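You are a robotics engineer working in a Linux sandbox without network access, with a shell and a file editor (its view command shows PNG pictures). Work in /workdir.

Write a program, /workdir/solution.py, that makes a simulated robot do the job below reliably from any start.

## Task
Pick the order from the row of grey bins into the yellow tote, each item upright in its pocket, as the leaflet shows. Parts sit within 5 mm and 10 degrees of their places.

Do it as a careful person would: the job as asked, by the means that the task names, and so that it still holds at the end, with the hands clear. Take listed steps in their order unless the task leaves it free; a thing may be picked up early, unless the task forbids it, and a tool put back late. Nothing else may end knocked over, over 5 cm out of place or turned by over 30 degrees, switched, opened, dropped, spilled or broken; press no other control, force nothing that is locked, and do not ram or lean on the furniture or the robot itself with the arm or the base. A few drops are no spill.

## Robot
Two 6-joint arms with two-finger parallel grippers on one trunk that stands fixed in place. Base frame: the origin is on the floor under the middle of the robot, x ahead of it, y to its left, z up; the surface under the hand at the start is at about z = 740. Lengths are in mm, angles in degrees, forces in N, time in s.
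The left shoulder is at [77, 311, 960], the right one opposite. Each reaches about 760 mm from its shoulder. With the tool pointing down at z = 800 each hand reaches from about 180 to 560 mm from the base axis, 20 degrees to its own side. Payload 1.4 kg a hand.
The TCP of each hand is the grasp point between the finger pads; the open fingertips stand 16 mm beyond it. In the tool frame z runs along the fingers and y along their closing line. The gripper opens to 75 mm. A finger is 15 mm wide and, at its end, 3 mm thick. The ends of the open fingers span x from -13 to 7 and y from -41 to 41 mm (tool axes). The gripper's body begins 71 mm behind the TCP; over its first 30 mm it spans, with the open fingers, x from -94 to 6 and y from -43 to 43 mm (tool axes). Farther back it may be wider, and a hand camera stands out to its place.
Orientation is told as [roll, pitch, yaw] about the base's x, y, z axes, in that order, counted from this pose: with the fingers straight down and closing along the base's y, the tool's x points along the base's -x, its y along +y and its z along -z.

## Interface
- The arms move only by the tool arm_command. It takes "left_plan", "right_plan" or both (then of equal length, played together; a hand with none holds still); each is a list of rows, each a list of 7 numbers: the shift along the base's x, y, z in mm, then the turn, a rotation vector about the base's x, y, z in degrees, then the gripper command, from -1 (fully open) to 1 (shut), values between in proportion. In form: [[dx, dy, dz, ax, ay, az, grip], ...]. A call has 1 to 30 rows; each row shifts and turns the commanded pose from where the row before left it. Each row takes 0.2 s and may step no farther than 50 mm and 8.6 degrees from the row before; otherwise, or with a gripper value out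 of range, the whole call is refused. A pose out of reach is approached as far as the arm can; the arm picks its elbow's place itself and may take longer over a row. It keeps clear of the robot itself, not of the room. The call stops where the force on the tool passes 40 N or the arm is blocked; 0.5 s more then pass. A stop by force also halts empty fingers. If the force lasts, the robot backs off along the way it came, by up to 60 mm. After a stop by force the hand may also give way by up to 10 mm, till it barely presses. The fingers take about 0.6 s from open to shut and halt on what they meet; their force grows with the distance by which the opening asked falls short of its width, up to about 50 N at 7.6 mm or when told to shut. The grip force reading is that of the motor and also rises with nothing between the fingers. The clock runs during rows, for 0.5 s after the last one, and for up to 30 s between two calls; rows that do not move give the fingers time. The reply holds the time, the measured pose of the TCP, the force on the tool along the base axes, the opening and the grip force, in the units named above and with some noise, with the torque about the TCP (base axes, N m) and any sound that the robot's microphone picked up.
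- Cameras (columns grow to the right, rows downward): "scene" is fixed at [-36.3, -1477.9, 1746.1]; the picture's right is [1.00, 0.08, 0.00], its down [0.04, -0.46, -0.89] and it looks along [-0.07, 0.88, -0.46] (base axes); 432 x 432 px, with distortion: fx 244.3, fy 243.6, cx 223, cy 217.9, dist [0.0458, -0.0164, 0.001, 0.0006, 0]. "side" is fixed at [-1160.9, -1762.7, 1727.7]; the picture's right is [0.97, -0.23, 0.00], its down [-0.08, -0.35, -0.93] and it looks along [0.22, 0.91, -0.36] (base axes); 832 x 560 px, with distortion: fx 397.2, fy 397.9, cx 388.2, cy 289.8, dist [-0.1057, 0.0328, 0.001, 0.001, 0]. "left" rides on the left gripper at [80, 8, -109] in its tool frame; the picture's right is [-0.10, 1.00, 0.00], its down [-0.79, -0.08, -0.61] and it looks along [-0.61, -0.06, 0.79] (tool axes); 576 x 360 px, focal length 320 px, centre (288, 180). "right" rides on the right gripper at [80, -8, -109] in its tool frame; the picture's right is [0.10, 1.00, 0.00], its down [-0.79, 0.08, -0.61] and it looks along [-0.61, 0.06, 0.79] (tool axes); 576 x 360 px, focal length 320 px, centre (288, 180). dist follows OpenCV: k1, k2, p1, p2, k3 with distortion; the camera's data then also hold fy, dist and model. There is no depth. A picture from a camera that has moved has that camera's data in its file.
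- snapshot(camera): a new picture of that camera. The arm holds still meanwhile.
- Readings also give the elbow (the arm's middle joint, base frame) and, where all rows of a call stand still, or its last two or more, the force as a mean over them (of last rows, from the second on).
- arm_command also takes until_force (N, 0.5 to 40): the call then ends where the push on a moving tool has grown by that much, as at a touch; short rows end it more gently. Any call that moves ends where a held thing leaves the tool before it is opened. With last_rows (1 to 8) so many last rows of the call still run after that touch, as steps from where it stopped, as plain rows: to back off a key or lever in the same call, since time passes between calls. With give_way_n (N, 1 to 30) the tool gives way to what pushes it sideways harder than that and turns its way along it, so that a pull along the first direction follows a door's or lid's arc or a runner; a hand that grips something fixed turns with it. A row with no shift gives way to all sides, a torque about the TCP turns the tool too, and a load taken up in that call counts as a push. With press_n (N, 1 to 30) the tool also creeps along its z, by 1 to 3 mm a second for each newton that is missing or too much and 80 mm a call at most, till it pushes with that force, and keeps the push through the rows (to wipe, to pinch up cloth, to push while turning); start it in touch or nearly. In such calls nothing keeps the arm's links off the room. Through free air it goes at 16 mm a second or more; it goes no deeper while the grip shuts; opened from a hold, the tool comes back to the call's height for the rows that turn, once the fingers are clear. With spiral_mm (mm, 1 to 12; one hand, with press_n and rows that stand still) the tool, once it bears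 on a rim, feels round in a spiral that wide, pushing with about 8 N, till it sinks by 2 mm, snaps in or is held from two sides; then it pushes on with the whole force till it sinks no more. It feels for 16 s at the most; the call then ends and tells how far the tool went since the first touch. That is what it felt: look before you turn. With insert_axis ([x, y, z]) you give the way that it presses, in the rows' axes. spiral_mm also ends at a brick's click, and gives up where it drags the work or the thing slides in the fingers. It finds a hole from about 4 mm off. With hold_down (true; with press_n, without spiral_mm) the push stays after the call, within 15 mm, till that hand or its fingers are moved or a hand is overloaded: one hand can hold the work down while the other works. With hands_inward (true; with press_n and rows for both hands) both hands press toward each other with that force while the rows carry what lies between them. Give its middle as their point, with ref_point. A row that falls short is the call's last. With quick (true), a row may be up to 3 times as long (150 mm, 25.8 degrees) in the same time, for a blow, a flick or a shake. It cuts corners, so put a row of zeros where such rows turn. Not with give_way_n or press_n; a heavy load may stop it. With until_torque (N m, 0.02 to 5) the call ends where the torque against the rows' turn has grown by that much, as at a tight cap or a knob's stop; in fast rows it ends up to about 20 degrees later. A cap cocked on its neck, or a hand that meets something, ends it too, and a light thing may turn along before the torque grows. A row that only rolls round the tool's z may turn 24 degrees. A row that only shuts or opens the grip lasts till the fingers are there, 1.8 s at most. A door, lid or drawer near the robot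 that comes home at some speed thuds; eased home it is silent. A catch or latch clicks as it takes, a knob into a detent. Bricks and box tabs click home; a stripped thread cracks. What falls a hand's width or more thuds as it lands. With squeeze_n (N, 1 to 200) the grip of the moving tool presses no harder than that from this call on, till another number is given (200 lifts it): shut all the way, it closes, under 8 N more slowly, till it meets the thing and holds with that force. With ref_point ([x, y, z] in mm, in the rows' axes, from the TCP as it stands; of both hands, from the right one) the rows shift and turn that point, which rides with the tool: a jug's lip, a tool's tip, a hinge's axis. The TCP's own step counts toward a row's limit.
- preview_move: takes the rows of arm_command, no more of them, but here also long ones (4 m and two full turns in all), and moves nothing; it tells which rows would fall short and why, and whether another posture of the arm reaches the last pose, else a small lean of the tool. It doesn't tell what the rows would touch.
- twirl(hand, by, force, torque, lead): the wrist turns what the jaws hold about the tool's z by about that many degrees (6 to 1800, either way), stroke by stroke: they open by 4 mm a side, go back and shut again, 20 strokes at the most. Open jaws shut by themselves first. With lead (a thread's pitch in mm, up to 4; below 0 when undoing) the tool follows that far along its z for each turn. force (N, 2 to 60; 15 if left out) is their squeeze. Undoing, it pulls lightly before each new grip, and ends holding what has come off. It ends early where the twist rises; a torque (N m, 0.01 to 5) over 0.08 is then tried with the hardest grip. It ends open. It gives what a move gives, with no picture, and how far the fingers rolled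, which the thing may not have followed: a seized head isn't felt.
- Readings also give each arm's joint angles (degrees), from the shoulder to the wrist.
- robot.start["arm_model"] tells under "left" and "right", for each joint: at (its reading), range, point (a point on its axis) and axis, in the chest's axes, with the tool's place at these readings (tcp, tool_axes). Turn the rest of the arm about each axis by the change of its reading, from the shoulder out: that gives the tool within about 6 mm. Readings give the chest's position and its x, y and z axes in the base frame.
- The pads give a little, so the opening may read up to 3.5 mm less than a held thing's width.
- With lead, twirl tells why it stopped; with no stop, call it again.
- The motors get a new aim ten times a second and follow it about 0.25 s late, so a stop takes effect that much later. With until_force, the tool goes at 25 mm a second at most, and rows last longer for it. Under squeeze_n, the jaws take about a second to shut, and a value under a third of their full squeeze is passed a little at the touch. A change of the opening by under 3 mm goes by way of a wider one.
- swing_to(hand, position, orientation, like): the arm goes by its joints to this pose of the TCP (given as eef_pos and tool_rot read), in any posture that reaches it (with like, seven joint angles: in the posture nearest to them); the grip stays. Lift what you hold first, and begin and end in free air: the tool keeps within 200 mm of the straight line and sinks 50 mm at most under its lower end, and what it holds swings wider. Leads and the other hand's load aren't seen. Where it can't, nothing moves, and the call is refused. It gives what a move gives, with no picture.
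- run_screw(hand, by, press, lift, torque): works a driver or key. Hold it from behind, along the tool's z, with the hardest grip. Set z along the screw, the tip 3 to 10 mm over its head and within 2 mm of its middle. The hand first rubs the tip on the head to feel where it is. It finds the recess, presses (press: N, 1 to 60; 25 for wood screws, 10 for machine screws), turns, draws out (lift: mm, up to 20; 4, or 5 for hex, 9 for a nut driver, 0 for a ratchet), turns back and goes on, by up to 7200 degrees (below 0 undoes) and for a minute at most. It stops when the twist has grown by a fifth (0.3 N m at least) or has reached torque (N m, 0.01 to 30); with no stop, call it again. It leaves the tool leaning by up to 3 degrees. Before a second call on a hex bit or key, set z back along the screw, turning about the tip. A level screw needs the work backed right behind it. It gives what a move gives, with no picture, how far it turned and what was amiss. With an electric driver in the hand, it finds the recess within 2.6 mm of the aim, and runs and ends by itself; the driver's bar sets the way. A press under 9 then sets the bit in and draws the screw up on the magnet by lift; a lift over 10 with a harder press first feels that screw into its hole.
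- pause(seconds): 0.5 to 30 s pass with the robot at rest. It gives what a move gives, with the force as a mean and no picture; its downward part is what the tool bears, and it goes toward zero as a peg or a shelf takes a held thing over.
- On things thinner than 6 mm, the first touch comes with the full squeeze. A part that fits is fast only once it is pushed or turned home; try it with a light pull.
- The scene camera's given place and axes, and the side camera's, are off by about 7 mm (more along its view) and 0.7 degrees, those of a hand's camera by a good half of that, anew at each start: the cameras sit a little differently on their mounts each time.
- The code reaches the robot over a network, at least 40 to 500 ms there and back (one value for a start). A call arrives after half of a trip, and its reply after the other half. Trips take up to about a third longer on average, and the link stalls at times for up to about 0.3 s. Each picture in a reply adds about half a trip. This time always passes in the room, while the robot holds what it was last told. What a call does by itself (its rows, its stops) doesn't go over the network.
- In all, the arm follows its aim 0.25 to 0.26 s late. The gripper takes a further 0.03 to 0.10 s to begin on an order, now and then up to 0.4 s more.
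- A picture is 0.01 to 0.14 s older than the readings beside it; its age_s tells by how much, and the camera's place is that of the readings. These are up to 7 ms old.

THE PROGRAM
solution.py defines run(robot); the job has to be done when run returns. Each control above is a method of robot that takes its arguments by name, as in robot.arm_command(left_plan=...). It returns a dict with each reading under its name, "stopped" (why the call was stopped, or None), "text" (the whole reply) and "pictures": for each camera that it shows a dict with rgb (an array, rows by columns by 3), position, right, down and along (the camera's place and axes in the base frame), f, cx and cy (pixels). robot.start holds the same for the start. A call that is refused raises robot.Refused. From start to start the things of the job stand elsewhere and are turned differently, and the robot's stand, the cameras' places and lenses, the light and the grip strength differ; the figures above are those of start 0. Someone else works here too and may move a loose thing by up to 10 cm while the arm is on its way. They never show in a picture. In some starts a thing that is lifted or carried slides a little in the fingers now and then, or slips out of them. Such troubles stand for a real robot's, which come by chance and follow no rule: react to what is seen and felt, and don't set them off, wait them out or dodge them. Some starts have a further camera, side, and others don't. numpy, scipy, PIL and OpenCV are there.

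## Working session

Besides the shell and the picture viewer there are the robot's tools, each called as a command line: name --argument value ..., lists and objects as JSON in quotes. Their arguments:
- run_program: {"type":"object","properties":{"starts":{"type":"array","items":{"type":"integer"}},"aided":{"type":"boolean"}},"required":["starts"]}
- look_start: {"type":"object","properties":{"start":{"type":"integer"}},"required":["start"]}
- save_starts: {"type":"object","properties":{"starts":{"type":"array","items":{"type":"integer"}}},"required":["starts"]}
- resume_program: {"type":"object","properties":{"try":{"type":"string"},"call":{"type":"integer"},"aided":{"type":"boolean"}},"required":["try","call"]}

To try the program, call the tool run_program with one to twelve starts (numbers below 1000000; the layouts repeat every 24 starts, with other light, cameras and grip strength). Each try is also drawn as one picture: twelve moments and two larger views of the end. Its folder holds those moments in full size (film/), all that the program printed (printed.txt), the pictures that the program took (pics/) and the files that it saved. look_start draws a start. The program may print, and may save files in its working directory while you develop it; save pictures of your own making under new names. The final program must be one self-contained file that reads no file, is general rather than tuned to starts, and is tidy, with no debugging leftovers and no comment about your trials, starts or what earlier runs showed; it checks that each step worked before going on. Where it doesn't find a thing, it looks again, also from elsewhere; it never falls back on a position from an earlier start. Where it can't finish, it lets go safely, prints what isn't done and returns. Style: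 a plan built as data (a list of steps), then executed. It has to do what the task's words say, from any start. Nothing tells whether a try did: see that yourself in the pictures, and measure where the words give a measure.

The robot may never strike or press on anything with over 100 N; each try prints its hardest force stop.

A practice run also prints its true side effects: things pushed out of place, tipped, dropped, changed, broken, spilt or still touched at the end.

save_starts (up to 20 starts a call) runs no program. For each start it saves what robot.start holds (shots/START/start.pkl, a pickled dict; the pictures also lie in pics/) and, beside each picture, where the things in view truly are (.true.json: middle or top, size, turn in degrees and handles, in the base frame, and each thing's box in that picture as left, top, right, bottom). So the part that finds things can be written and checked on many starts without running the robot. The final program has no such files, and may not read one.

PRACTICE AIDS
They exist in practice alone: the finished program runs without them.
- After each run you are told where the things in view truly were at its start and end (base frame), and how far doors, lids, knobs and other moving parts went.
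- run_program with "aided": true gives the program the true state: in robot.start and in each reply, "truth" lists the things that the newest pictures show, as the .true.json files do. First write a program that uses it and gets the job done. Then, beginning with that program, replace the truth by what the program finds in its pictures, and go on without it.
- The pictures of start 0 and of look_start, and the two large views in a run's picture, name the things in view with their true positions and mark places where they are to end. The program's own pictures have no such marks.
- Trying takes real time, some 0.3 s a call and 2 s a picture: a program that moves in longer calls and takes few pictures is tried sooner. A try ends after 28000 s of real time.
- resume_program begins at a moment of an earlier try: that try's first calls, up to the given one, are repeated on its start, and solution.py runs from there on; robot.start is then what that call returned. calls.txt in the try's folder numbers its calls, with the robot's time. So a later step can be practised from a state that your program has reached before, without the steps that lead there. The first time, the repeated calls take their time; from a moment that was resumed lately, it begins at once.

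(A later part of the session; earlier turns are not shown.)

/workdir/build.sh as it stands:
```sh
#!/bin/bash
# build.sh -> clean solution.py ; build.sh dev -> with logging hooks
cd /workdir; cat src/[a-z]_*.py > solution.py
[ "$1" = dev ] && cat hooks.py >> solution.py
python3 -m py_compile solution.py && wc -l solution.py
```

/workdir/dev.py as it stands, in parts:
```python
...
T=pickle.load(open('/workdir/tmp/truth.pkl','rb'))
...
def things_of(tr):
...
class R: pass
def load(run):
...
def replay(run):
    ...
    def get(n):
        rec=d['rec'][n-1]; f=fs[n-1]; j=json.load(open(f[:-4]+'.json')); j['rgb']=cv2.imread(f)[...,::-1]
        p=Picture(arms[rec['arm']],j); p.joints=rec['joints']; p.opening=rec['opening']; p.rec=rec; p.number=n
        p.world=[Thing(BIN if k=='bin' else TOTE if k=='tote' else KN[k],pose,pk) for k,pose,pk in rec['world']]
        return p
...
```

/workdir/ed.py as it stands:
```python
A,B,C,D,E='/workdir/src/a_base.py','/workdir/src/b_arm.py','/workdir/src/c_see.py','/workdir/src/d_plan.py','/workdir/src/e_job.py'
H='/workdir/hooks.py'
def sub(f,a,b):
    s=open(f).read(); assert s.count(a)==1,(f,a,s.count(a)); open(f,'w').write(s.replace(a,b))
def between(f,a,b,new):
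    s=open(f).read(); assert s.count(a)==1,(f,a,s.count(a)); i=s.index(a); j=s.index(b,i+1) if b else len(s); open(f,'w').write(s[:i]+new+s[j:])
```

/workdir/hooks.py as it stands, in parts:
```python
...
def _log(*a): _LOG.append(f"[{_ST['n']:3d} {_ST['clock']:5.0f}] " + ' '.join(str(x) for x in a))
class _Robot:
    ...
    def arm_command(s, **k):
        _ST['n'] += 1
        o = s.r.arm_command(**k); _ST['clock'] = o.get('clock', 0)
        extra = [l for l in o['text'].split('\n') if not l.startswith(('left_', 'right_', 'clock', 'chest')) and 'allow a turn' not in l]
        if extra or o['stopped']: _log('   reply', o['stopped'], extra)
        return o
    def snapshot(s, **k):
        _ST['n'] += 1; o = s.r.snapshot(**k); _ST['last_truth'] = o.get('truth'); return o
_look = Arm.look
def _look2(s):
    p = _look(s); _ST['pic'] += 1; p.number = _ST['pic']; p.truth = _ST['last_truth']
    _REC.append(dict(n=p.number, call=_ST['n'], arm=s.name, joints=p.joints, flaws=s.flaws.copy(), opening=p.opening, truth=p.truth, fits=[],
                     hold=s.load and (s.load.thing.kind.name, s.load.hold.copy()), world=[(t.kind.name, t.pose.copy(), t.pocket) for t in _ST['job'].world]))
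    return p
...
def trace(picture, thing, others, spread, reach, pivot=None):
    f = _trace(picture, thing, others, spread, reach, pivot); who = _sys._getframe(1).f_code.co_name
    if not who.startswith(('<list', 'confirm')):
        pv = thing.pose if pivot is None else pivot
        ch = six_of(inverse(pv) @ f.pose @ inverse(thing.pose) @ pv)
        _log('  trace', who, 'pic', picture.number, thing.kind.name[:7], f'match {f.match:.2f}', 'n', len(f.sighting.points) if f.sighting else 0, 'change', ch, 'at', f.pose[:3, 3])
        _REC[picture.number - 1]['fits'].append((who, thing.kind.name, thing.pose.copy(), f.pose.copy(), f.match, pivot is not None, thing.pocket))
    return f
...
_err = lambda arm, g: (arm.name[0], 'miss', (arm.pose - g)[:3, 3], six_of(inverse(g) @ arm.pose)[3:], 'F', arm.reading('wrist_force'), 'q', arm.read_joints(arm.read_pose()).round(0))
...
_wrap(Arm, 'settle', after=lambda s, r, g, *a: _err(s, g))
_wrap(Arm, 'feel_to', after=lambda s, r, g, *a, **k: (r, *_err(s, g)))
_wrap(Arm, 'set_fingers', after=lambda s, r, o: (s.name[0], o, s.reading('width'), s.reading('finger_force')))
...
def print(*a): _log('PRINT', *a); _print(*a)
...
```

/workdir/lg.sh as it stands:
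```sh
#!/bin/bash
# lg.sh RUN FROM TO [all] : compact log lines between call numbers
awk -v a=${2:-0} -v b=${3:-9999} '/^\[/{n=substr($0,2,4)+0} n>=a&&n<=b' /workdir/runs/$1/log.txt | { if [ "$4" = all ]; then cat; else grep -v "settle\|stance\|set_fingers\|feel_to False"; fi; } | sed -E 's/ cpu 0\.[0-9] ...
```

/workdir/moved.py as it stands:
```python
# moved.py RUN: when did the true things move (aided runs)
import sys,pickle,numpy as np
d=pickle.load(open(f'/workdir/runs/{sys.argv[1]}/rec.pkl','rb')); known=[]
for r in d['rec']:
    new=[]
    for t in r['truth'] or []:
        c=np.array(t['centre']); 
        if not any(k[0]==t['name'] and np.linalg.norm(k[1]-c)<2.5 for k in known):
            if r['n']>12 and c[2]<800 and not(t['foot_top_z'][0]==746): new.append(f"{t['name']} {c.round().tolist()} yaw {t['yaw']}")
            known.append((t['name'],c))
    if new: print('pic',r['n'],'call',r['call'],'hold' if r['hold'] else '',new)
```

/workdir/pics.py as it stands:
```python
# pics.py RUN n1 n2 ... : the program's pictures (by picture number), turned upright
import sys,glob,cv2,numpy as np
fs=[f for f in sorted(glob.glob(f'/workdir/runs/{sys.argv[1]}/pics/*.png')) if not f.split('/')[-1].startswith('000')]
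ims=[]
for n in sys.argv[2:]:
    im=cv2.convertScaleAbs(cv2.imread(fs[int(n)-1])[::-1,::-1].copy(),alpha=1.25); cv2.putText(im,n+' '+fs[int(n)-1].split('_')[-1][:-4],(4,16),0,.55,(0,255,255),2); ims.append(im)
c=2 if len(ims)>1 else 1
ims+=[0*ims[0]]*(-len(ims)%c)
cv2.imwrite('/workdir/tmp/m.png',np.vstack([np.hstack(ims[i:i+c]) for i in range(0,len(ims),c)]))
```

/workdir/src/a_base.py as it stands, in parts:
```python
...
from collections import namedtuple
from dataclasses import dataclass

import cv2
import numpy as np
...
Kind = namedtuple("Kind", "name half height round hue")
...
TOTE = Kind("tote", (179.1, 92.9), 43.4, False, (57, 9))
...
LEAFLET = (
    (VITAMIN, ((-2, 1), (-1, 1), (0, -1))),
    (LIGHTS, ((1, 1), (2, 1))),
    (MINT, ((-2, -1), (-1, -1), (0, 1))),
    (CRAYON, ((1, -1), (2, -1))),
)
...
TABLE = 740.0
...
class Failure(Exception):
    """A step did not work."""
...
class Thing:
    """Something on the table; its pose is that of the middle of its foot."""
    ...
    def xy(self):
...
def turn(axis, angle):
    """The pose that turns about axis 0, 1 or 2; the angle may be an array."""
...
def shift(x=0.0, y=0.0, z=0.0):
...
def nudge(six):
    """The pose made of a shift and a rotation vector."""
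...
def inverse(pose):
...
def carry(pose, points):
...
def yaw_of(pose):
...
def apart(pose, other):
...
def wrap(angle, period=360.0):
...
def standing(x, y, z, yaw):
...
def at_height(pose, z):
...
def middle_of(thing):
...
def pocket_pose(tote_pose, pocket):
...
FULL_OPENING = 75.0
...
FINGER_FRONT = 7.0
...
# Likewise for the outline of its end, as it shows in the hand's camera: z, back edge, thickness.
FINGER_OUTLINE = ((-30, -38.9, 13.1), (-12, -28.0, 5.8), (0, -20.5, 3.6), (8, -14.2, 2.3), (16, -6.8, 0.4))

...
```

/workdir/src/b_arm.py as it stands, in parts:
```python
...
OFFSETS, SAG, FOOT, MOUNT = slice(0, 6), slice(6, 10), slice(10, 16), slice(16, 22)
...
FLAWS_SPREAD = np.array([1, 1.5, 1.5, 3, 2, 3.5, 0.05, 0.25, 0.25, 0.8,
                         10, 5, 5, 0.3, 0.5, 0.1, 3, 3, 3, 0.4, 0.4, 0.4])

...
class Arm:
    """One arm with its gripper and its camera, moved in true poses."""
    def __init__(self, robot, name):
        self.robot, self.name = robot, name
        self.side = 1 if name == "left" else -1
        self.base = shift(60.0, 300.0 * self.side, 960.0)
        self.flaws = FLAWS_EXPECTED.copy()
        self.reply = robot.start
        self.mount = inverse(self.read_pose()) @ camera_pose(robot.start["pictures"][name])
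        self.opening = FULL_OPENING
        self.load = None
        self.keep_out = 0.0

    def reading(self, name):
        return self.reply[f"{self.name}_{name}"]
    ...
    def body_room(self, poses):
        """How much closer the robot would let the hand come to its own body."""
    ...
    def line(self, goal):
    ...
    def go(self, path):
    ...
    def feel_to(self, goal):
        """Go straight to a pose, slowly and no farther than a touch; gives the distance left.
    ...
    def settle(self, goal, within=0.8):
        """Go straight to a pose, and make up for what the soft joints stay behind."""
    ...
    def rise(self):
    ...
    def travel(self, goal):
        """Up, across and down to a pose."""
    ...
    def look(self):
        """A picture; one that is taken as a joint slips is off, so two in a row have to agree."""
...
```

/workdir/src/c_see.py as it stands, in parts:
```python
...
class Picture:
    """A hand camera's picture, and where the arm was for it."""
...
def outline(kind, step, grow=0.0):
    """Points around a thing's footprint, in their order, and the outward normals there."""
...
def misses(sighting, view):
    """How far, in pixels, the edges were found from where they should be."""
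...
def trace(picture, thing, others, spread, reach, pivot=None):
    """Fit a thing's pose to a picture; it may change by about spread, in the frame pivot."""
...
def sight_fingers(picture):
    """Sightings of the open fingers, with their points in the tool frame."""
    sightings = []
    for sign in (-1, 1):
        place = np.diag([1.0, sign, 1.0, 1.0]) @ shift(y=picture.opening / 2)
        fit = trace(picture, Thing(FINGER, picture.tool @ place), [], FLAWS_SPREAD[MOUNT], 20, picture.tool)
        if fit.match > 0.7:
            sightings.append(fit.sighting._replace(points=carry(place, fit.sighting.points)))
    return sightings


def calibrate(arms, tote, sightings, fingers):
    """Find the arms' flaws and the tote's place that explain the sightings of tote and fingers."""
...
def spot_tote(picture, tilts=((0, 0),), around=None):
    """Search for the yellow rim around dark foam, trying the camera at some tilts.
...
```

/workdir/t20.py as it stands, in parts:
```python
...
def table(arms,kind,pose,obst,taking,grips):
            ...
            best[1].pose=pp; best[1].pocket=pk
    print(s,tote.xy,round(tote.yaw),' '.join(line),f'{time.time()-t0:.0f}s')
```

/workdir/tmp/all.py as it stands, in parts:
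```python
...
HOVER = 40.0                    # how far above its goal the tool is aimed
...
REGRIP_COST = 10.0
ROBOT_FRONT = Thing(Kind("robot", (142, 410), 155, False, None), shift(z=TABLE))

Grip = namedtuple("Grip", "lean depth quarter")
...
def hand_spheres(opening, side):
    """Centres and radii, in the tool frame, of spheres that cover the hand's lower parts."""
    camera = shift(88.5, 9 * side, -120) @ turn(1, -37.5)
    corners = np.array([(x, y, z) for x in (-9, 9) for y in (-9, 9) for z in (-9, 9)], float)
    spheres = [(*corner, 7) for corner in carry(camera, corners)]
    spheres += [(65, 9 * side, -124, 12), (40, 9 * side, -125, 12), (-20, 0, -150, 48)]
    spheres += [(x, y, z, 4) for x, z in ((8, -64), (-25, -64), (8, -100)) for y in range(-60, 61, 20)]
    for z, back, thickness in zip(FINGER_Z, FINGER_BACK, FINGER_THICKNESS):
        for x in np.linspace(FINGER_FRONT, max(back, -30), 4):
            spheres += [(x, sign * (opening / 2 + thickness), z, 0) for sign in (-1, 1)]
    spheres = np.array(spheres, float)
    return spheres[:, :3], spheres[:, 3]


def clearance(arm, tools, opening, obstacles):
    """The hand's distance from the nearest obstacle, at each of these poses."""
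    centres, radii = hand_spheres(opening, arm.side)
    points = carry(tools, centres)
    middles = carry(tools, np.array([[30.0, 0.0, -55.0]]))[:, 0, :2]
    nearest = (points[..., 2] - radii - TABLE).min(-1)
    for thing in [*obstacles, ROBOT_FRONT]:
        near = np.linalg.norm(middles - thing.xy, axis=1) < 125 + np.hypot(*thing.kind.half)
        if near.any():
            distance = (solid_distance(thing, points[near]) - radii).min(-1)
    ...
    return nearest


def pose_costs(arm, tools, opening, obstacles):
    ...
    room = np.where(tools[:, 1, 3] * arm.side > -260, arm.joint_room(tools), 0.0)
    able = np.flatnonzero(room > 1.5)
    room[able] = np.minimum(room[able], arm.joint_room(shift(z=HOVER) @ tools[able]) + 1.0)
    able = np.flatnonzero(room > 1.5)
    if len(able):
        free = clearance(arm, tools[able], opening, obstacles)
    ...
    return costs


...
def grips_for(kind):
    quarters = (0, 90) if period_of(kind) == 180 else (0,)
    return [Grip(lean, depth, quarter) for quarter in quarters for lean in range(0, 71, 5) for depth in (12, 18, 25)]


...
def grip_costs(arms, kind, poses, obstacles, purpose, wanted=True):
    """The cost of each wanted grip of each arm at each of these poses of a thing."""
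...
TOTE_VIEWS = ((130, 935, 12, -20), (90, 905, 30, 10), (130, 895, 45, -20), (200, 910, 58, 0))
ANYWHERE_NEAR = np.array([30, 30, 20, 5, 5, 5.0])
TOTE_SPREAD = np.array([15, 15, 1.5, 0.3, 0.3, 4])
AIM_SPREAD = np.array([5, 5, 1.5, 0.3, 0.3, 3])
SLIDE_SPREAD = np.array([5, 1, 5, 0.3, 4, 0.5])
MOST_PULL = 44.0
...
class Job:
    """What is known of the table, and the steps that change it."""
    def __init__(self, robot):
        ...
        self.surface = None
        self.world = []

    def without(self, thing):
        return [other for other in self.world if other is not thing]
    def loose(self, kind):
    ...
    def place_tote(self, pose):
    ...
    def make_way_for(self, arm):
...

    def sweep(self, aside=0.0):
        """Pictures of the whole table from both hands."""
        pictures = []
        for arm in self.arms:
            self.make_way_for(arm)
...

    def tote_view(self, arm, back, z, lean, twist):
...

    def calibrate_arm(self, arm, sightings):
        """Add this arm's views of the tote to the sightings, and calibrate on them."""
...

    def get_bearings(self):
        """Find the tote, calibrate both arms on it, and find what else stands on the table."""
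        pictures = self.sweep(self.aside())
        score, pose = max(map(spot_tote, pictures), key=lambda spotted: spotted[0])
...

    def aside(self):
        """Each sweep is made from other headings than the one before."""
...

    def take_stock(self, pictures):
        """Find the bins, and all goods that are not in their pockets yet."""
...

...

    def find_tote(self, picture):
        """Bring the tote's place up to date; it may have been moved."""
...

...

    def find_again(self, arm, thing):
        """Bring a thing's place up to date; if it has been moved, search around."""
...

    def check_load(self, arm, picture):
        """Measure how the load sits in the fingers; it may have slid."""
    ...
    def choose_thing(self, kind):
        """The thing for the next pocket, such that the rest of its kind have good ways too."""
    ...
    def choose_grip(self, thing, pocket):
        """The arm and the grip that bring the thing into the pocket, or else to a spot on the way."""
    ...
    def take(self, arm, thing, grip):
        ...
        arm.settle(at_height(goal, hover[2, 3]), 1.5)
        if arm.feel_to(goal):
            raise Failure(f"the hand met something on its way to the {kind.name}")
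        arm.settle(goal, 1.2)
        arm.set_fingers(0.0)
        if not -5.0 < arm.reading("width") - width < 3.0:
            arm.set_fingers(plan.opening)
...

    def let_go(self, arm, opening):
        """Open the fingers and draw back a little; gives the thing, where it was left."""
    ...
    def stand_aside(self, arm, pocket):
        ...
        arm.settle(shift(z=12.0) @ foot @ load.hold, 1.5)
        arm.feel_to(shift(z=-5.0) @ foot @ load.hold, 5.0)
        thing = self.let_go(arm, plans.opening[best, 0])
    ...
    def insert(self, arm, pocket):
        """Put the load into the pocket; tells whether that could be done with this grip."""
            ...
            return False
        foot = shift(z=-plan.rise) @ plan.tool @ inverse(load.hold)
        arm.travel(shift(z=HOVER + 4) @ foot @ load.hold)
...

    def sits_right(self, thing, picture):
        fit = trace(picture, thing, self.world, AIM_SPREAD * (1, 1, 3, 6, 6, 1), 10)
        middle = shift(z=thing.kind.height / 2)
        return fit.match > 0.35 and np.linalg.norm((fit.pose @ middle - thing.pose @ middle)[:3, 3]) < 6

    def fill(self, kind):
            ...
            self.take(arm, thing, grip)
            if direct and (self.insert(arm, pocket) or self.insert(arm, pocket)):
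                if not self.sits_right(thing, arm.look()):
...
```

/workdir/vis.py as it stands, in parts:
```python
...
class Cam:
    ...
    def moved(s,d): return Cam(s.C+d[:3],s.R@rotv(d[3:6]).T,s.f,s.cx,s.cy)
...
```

```bash
cd /workdir && sed -i 's/0.3, 0.5, 0.1, 3, 3, 3, 0.4/0.3, 0.5, 0.1, 2.5, 2.5, 5, 0.4/' src/b_arm.py && cat > t35.py <<'E'
from dev import *
D=[]; SP=FLAWS_SPREAD[MOUNT]; O=np.array(FINGER_OUTLINE,float)
for s in range(24):
    r=R(); r.start=pickle.load(open(f'shots/{s}/start.pkl','rb'))
    for n in('left','right'):
        a=Arm(r,n); p=Picture(a,r.start['pictures'][n]); S=sight_fingers(p)
        if len(S)==2: D.append([a,S,np.zeros(6)])
def pts(x,v):
    P=x.points.copy(); sg=np.sign(P[:,1]); z=P[:,2]; outer=P[:,0]>6.9
    P[:,0]=np.where(outer,7,np.interp(z,O[:,0],v[:5])); P[:,1]=sg*(37.5+v[10]+np.where(outer,np.interp(z,O[:,0],v[5:10]),0)); return x._replace(points=P)
def err(d,v,m): return np.concatenate([misses(pts(x,v),inverse(d[0].mount@nudge(m))) for x in d[1]])
v0=np.r_[O[:,1],O[:,2],0]; v=v0.copy(); np.set_printoptions(precision=2)
for it in range(12):
    for d in D: d[2]=SP*least_squares(lambda m:np.r_[err(d,v,m*SP)*2,m],d[2]/SP,method='lm').x
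    mean=np.mean([d[2] for d in D],0)
    # free mean shift, held near zero
    f=lambda u:np.r_[np.concatenate([err(d,u[:11],d[2]-mean+u[11:]) for d in D]),.3*(u[:11]-v0),u[11:]/SP*7*3]
    u=least_squares(f,np.r_[v,mean],method='lm').x; v=u[:11]
    for d in D: d[2]=d[2]-mean+u[11:]
    if it in(0,11): print(v,mean,u[11:],np.std([d[2] for d in D],0),np.std(f(u)[:-17]))
E
python3 t35.py
```

```text
[-39.14 -27.83 -20.36 -13.85  -6.4   12.89   5.67   3.64   2.25   0.26   0.36] [ 0.92 -0.54  2.35 -0.03 -0.06  0.02] [ 0.66 -0.08  0.67  0.01  0.03 -0.01] [2.13 2.48 4.77 0.23 0.25 0.33] 0.7428504579073512
[-40.03 -28.71 -21.29 -14.91  -7.52  12.91   5.65   3.6    2.22   0.26   0.72] [ 0.91 -0.18  0.08  0.02 -0.06  0.02] [ 0.66 -0.2   0.06  0.01  0.03 -0.01] [2.14 2.51 4.86 0.23 0.23 0.32] 0.25056772687916334
```

```bash
cd /workdir && python3 - <<'E'
from ed import *
sub(A,"((-30, -38.9, 13.1), (-12, -28.0, 5.8), (0, -20.5, 3.6), (8, -14.2, 2.3), (16, -6.8, 0.4))","((-30, -40.0, 12.9), (-12, -28.7, 5.7), (0, -21.3, 3.6), (8, -14.9, 2.2), (16, -7.5, 0.3))\nFINGER_PAD = 0.7")
sub(C,"shift(y=picture.opening / 2)","shift(y=picture.opening / 2 + FINGER_PAD)")
sub(D,'''ROBOT_FRONT = Thing(Kind("robot", (142, 410), 155, False, None), shift(z=TABLE))
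''','')
sub(D,'''    """Centres and radii, in the tool frame, of spheres that cover the hand's lower parts."""''','''    """Centres and radii, in the tool frame, of spheres that cover the hand and its fingers' way."""''')
sub(D,'''        for x in np.linspace(FINGER_FRONT, max(back, -30), 4):
            spheres += [(x, sign * (opening / 2 + thickness), z, 0) for sign in (-1, 1)]
''','''        outer = opening / 2 + FINGER_PAD + thickness
        points = [(x, outer) for x in np.linspace(FINGER_FRONT, max(back, -30), 4)]
        if z > -35:
            points += [(x, y) for x in (FINGER_FRONT, back)[:1 + (z > 0)]
                       for y in np.linspace(opening / 2 - 10, outer, 3, endpoint=False)]
        spheres += [(x, sign * y, z, 0) for x, y in points for sign in (-1, 1)]
''')
sub(D,"[*obstacles, ROBOT_FRONT]","obstacles")
sub(D,'''    able = np.flatnonzero(room > 1.5)
    if len(able):
        free = clearance(arm, tools[able], opening, obstacles)
''','''    able = np.flatnonzero(room > 1.5)
    if len(able):
        free = np.minimum(clearance(arm, tools[able], opening, obstacles), arm.body_room(tools[able]) + 4.0)
''')
sub(D,"for depth in (12, 18, 25)]","for depth in (6, 12, 18, 25)]")
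between(E,'    def calibrate_arm','    def aside(self)','''    def calibrate_arm(self, arm, sightings, fingers):
        """Add this arm's views of the tote and of its fingers to the sightings, and calibrate."""
        self.make_way_for(arm)
        arm.opening = FULL_OPENING
        for view in TOTE_VIEWS:
            arm.travel(self.tote_view(arm, *view))
            picture = arm.look()
            fingers += sight_fingers(picture)
            if any(sighting.picture.arm is arm for sighting in sightings):
                fit = trace(picture, self.tote, [], ANYWHERE_NEAR, 25)
            else:
                tilts = [(roll, pitch) for roll in range(-6, 7, 3) for pitch in range(-6, 10, 3)]
                _, pose = spot_tote(picture, tilts, self.tote.xy)
                fit = max((trace(picture, Thing(TOTE, pose @ turn(2, flip)), [], ANYWHERE_NEAR, 10)
                           for flip in (0, 180)), key=lambda fit: fit.match)
                if fit.match < 0.8 or sightings and abs(wrap(yaw_of(fit.pose) - self.tote.yaw)) > 20:
                    raise Failure(f"the {arm.name} camera does not make out the tote")
                if not sightings:
                    self.tote.pose = standing(*fit.pose[:2, 3], TABLE, yaw_of(fit.pose))
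            if fit.match > 0.7 and len(fit.sighting.points) > 100:
                sightings.append(fit.sighting)
                calibrate(self.arms, self.tote, sightings, fingers)

    def get_bearings(self):
        """Find the tote, calibrate both arms on it, and find what else stands on the table."""
        pictures = self.sweep()
        score, pose = max(map(spot_tote, pictures), key=lambda spotted: spotted[0])
        if score < 0.15:
            raise Failure("the tote is not to be seen")
        self.tote, sightings = Thing(TOTE, pose), []
        fingers = [sighting for arm in self.arms for sighting in sight_fingers(arm.first_picture)]
        for arm in reversed(self.arms):
            self.calibrate_arm(arm, sightings, fingers)
        for picture in pictures:
            fit = trace(picture, self.tote, [], ANYWHERE_NEAR, 15)
            if fit.match > 0.8 and len(fit.sighting.points) > 120:
                sightings.append(fit.sighting)
        calibrate(self.arms, self.tote, sightings, fingers)
        errors = [np.median(abs(misses(sighting, inverse(sighting.picture.camera) @ self.tote.pose)))
                  for sighting in sightings]
        if max(errors) > 1.5:
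            raise Failure("the views of the tote do not agree")
        self.tote_home = self.tote.xy.copy()
        self.take_stock(pictures)
        corners = [carry(thing.pose, outline(thing.kind, 20.0)[0])[:, :2] for thing in self.world]
        self.surface = cv2.convexHull(np.concatenate(corners).astype(np.float32))

''')
between(E,'    def aside(self)','    def take_stock','')
sub(E,'''    def sweep(self, aside=0.0):
        """Pictures of the whole table from both hands."""
        pictures = []
''','''    def sweep(self):
        """Pictures of the whole table from both hands, each time from other headings."""
        pictures, aside = [], next(self.asides)
''')
sub(E,"pictures = self.sweep(self.aside())","pictures = self.sweep()")
sub(E,"        self.world = []\n","        self.world = []\n        self.asides = cycle((0.0, 9.0, -8.0))\n")
sub(A,"from dataclasses import dataclass\n","from dataclasses import dataclass\nfrom itertools import cycle\n")
sub(B,"        self.keep_out = 0.0\n","        self.keep_out = 0.0\n        self.first_picture = Picture(self, robot.start[\"pictures\"][name])\n")
sub(E,"SLIDE_SPREAD = np.array([5, 1, 5, 0.3, 4, 0.5])","SLIDE_SPREAD = np.array([5, 1.5, 5, 0.5, 4, 0.7])")
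sub(E,'''        if arm.feel_to(goal):
            raise Failure(f"the hand met something on its way to the {kind.name}")
''','''        if arm.feel_to(goal) > 6.0:
            raise Failure(f"the hand met something on its way to the {kind.name}")
''')
sub(E,'if not -5.0 < arm.reading("width") - width < 3.0:','if not -4.0 < arm.reading("width") - width < 0.5:')
sub(E,"arm.feel_to(shift(z=-5.0) @ foot @ load.hold, 5.0)","arm.feel_to(shift(z=-4.0) @ foot @ load.hold)")
between(E,'''        foot = shift(z=-plan.rise) @ plan.tool''','    def sits_right','''        seat = inverse(self.tote.pose) @ shift(z=-plan.rise) @ plan.tool @ inverse(load.hold)
        arm.travel(shift(z=HOVER + 4) @ self.tote.pose @ seat @ load.hold)
        for _ in range(2):
            picture = arm.look()
            self.check_load(arm, picture)
            fit = trace(picture, self.tote, self.in_the_way(picture), CLOSE_SPREAD, 6)
            goal = (fit.pose if fit.match > 0.7 else self.tote.pose) @ seat @ load.hold
            arm.settle(shift(z=HOVER - 4) @ goal)
            if arm.feel_to(shift(z=19.0) @ goal) < 6.0:
                arm.feel_to(at_height(arm.pose, goal[2, 3] + plan.rise - 1.5))
                if arm.pose[2, 3] - goal[2, 3] < plan.rise + 5.0:
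                    thing = self.let_go(arm, plan.opening)
                    thing.pose, thing.pocket = pocket_pose(self.tote.pose, pocket), pocket
                    return True
            arm.go(arm.line(shift(z=HOVER + 4) @ goal))
        arm.rise()
        return False

''')
sub(E,"AIM_SPREAD = ","CLOSE_SPREAD = np.array([3, 3, 2, 0.3, 0.3, 0.5])\nAIM_SPREAD = ")
between(E,'    def find_tote(self','    def find_again','''    def in_the_way(self, picture):
        """What may hide something in a picture: the things on the table, and the load."""
        load = picture.arm.load
        return self.world + ([Thing(load.thing.kind, picture.tool @ inverse(load.hold))] if load else [])

    def find_tote(self, picture):
        """Bring the tote's place up to date; it may have been moved."""
        known = standing(*self.tote.xy, TABLE, self.tote.yaw)
        self.place_tote(known)
        fit = trace(picture, self.tote, self.in_the_way(picture), TOTE_SPREAD, 10)
        if fit.match < 0.7:
            _, pose = spot_tote(picture, around=self.tote.xy)
            if pose is not None:
                self.place_tote(pose @ turn(2, 180.0 * (abs(wrap(yaw_of(pose) - self.tote.yaw)) > 90)))
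                fit = max(fit, trace(picture, self.tote, self.in_the_way(picture), TOTE_SPREAD, 15),
                          key=lambda fit: fit.match)
        self.place_tote(fit.pose if fit.match > 0.6 else known)
        if fit.match <= 0.6:
            raise Failure("the tote does not show well enough")

''')
sub(E,'''        middle = shift(z=thing.kind.height / 2)
        return fit.match > 0.35 and np.linalg.norm((fit.pose @ middle - thing.pose @ middle)[:3, 3]) < 6''','''        return fit.match > 0.3 and apart(middle_of(Thing(thing.kind, fit.pose)), middle_of(thing)) < 10''')
sub(E,"if direct and (self.insert(arm, pocket) or self.insert(arm, pocket)):","if direct and self.insert(arm, pocket):")
# hooks
sub(H,"_ST['n'] += 1; o = s.r.snapshot(**k);","_ST['n'] += 1; _ST['file'] = _ST.get('file', -1) + 1; o = s.r.snapshot(**k);")
sub(H,"    p = _look(s); _ST['pic'] += 1;","    n0 = _ST['n']; p = _look(s)\n    if _ST['n'] > n0 + 2: _log('  shots', _ST['n'] - n0)\n    _ST['pic'] += 1;")
sub(H,"dict(n=p.number, call","dict(n=p.number, file=_ST['file'], call")
sub(H,"if not who.startswith(('<list', 'confirm')):","if not who.startswith(('<list', 'confirm', 'sight_f')):")
sub(H,"after=lambda s, r, g, *a, **k: (r, *_err(s, g))","after=lambda s, r, g, *a, **k: ('near' if r < 4 else f'SHORT {r:.0f}', *_err(s, g))")
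sub(H,"if extra or o['stopped']: _log('   reply', o['stopped'], extra)","if extra or o['stopped']: _log('   reply', (o['stopped'] or str(extra))[:150])")
sub('dev.py',"f=fs[n-1]; j=json","f=fs[rec.get('file',n-1)]; j=json")
sub('pics.py',"ims=[]\n","ims=[]\nimport pickle; rec=pickle.load(open(f'/workdir/runs/{sys.argv[1]}/rec.pkl','rb'))['rec']; fs=[fs[r.get('file',i)] for i,r in enumerate(rec)]\n")
sub('lg.sh','feel_to False','feel_to near')
E
cat t28.py; ./build.sh dev
```

```text
from dev import *
for s in (6,10):
    r=R(); r.start=pickle.load(open(f'shots/{s}/start.pkl','rb')); j=Job(r); j.world=things_of(T[s]); j.tote=[t for t in j.world if t.kind is TOTE][0]
    j.surface=cv2.convexHull(np.concatenate([carry(t.pose,outline(t.kind,20.)[0])[:,:2] for t in j.world]).astype('f4'))
    for kind,ps in LEAFLET:
        for _ in ps:
            t0=time.time(); t,p=j.choose_thing(kind); a,g,d=j.choose_grip(t,p); print(kind.name,p,a.name,g,d,round(time.time()-t0,1),a.view_of(t.pose[:3,3]+70*UP)[:3,3]); t.pocket=p; t.pose=pocket_pose(j.tote.pose,p)
1537 solution.py
```

```bash
cd /workdir && cat > t28.py <<'E'
from dev import *
for s in map(int,sys.argv[1:]):
    r=R(); r.start=pickle.load(open(f'shots/{s}/start.pkl','rb')); j=Job(r); j.world=things_of(T[s]); j.tote=[t for t in j.world if t.kind is TOTE][0]
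    j.surface=cv2.convexHull(np.concatenate([carry(t.pose,outline(t.kind,20.)[0])[:,:2] for t in j.world]).astype('f4')); o=[]; t0=time.time()
    for kind,ps in LEAFLET:
        for _ in ps:
            if not j.loose(kind): o.append('?'); continue
            t,p=j.choose_thing(kind); oth=j.without(t)
            tk=grip_costs(j.arms,kind,t.pose[None],oth,'take')[0]; ins=grip_costs(j.arms,kind,pocket_pose(j.tote.pose,p)[None],oth,'insert')[0]
            try: a,g,d=j.choose_grip(t,p); i=(j.arms.index(a),grips_for(kind).index(g)); o.append(f"{a.name[0]}{g.lean}/{g.depth}{'' if d else 'R'}:{tk[i]:.0f}+{ins[i] if d else ins.min():.0f}")
            except Failure: o.append(f'FAIL:{tk.min():.0f}+{ins.min():.0f}')
            t.pocket=p; t.pose=pocket_pose(j.tote.pose,p)
    print(s,' '.join(o),f'{time.time()-t0:.0f}s',flush=True)
E
(python3 t28.py 0 1 2 3 4 5 6 7 8 9 10 11 > tmp/a.txt &  sleep 1; python3 t28.py 12 13 14 15 16 17 18 19 20 21 22 23 > tmp/b.txt; wait); cat tmp/a.txt tmp/b.txt
```

```text
0 l40/25:0+0 l35/18:0+1 l30/25:1+0 r50/18:3+1 r55/6:4+4 l45/18:1+1 l25/18:2+0 r65/25:2+6 r40/12:5+1 l50/12:5+4 5s
1 l50/25:1+0 l50/12:2+1 l35/25:1+0 l70/6:7+12 l60/12:3+2 l55/18:1+2 l30/18:1+1 r45/25R:0+0 r50/12:5+2 r0/25R:0+3 4s
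2 l50/18:1+1 r55/18:1+2 l40/25:0+1 r45/25:1+1 r45/12:3+2 r55/18:1+3 l30/18:1+0 r45/12:3+1 r30/18:1+1 r20/12:1+3 4s
3 l30/18:0+0 l35/25:0+1 l20/18:2+0 l35/18:2+1 l45/18:6+2 l40/18:1+1 l5/12:2+1 l60/12:5+2 l30/18:1+1 r40/25:1+1 6s
4 l40/25:0+0 l35/25:0+0 l45/18:1+1 l10/25:0+0 r30/18:1+1 r25/25:0+0 r20/25:0+0 r20/18:1+0 r60/12:6+3 r45/12:2+4 6s
5 l45/25:0+0 l35/18:1+1 l40/18:1+0 r40/18:1+0 l15/25R:0+1 r50/12:2+2 l30/25:1+0 l25/18:1+0 r20/25:0+0 r40/12:1+3 5s
6 l55/25:1+1 l60/12:2+4 l45/12:2+2 l45/25R:1+1 r50/18:4+2 r60/12:1+6 r60/25:2+3 r55/12:7+3 r35/18:1+1 r30/12:6+4 3s
7 l50/25:0+0 l45/18:1+1 l45/12:3+1 r60/12:2+2 l60/12:1+4 l50/18:1+2 l30/18:1+0 l25/18:1+1 r40/25:0+1 r30/18R:1+3 4s
8 l65/12:2+9 l60/25:2+1 l60/12:5+3 FAIL:0+inf FAIL:1+inf FAIL:2+inf l45/18:1+1 l40/18:2+1 r50/12:5+1 r35/25R:0+5 3s
9 l40/25:0+0 l40/18:0+1 l30/25:0+0 l65/12:3+9 l55/12:2+5 l50/12:2+2 l25/18:1+0 l30/18:1+0 l50/25:0+1 r70/12:3+5 4s
10 l45/25:0+0 l45/18:2+1 l60/6:6+4 l20/25:1+0 l0/25:1+0 r45/18:0+0 r50/18:1+1 l30/18:3+1 r15/25R:0+1 r10/18R:2+3 5s
11 l45/18:1+1 l50/18:1+1 l35/18:1+0 r45/18:1+1 r45/18:1+2 l55/18:1+2 l35/25:0+0 r50/18:1+1 r35/18:1+1 r20/12:1+3 3s
12 l55/18:1+1 l50/18:2+1 l45/18:1+1 r50/12:2+3 r60/12:2+2 l65/6:6+8 l40/18:1+1 l30/18:1+1 r35/18:2+0 r45/12:1+3 4s
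13 l50/25:1+1 l45/18:1+1 l55/12:2+3 l25/18:1+0 l35/6:5+3 r40/18:1+1 r35/18:1+1 r30/25:1+1 l60/12:4+2 r60/12:1+5 7s
14 l35/18:0+0 l45/25:0+1 l20/18:4+0 l40/25:1+1 l50/6:5+4 l45/18:0+1 l15/25:0+0 l60/12:1+3 r45/12:2+2 r40/25:0+1 5s
15 l45/18:0+1 l50/25:1+1 l35/25:0+0 r40/25:0+1 r30/18:0+2 l55/18:1+2 l25/18:2+0 r40/18:0+1 r25/25:0+1 r40/12:2+2 4s
16 l40/18:0+0 l40/25:0+1 l50/6:8+3 l50/25:1+1 r40/12:2+2 l40/12:2+2 l20/18:0+0 r50/18:0+1 r35/18:0+1 r25/25:0+1 5s
17 l70/18:2+2 FAIL:0+inf l65/18:1+1 r70/6:5+11 r65/12:3+7 FAIL:1+inf l45/18:1+1 l55/12:2+5 r50/18:2+1 r40/12:2+4 3s
18 l30/25:0+0 r35/25:0+0 l30/25:0+0 r40/25:0+0 r15/18:0+0 r25/18:1+0 l10/25:0+0 r15/18:1+0 r5/25:0+0 r0/25:0+0 7s
19 l40/25:0+0 l40/25:0+0 l30/18:1+1 l15/25:0+0 l0/18:0+0 r50/18:1+1 l50/25:0+1 l25/25:0+0 l55/18:4+1 r10/25R:0+3 5s
20 l40/25:0+0 l35/18:0+1 l25/18:1+0 r40/25:0+1 r50/18:1+2 l45/12:3+2 r50/18:1+1 r65/18:1+3 r25/18:1+0 r40/12:3+3 4s
21 l50/25:1+1 l40/25:0+0 l45/18:1+2 l30/18:0+0 l30/18:0+1 r55/18:1+2 r50/18:1+1 l35/18:1+1 r15/25R:0+1 r5/25R:0+3 5s
22 l35/25:0+0 l40/18:1+1 l25/25:0+0 r55/18:1+1 l55/18:1+3 l45/18:0+1 l20/25:0+0 l15/25:0+0 r35/25:1+0 r40/12:2+3 4s
23 l40/18:0+1 l45/18:1+1 l30/18:1+0 l55/18:1+2 r35/12:2+2 l50/18:1+1 l25/18:1+0 l30/18:1+1 r30/18:0+1 r25/25:0+0 4s
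```

```bash
cd /workdir
cat > judge.py <<'E'
# judge.py NNN : one summary per try of that run number
import sys,glob,re,pickle,numpy as np
for d in sorted(glob.glob(f'/workdir/runs/{sys.argv[1]}_*'),key=lambda s:int(s.split('start')[1])):
    try: L=open(d+'/log.txt').read()
    except Exception: print(d,'no log'); continue
    ls=L.split('\n'); rec=pickle.load(open(d+'/rec.pkl','rb'))['rec']
    print('==',d.split('/')[-1],ls[-2][:30],'in',L.count('insert True'),'asides',L.count('] stand_aside'),'shots',L.count('  shots'),'short',L.count('SHORT'),'stops',L.count('stopped in row'))
    for l in ls:
        if 'PRINT' in l or 'Error' in l or 'insert False' in l or 'out of reach' in l: print('  ',l[:160])
    known=[]
    for r in rec:
        for t in r['truth'] or []:
            c=np.array(t['centre'])
            if not any(k[0]==t['name'] and np.linalg.norm(k[1]-c)<2.5 for k in known):
                if r['n']>20 and (c[2]<800 or 'bin' in t['name'] or t['tilt']>30) and not(t['foot_top_z'][0]==746) and 'leaflet' not in t['name'] and abs(c[1])<700: print('   moved: pic',r['n'],'call',r['call'],'hold' if r['hold'] else '',t['name'],c.round().tolist(),t['yaw'],'tilt',t['tilt'])
                known.append((t['name'],c))
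E
```

```text
(no output)
```

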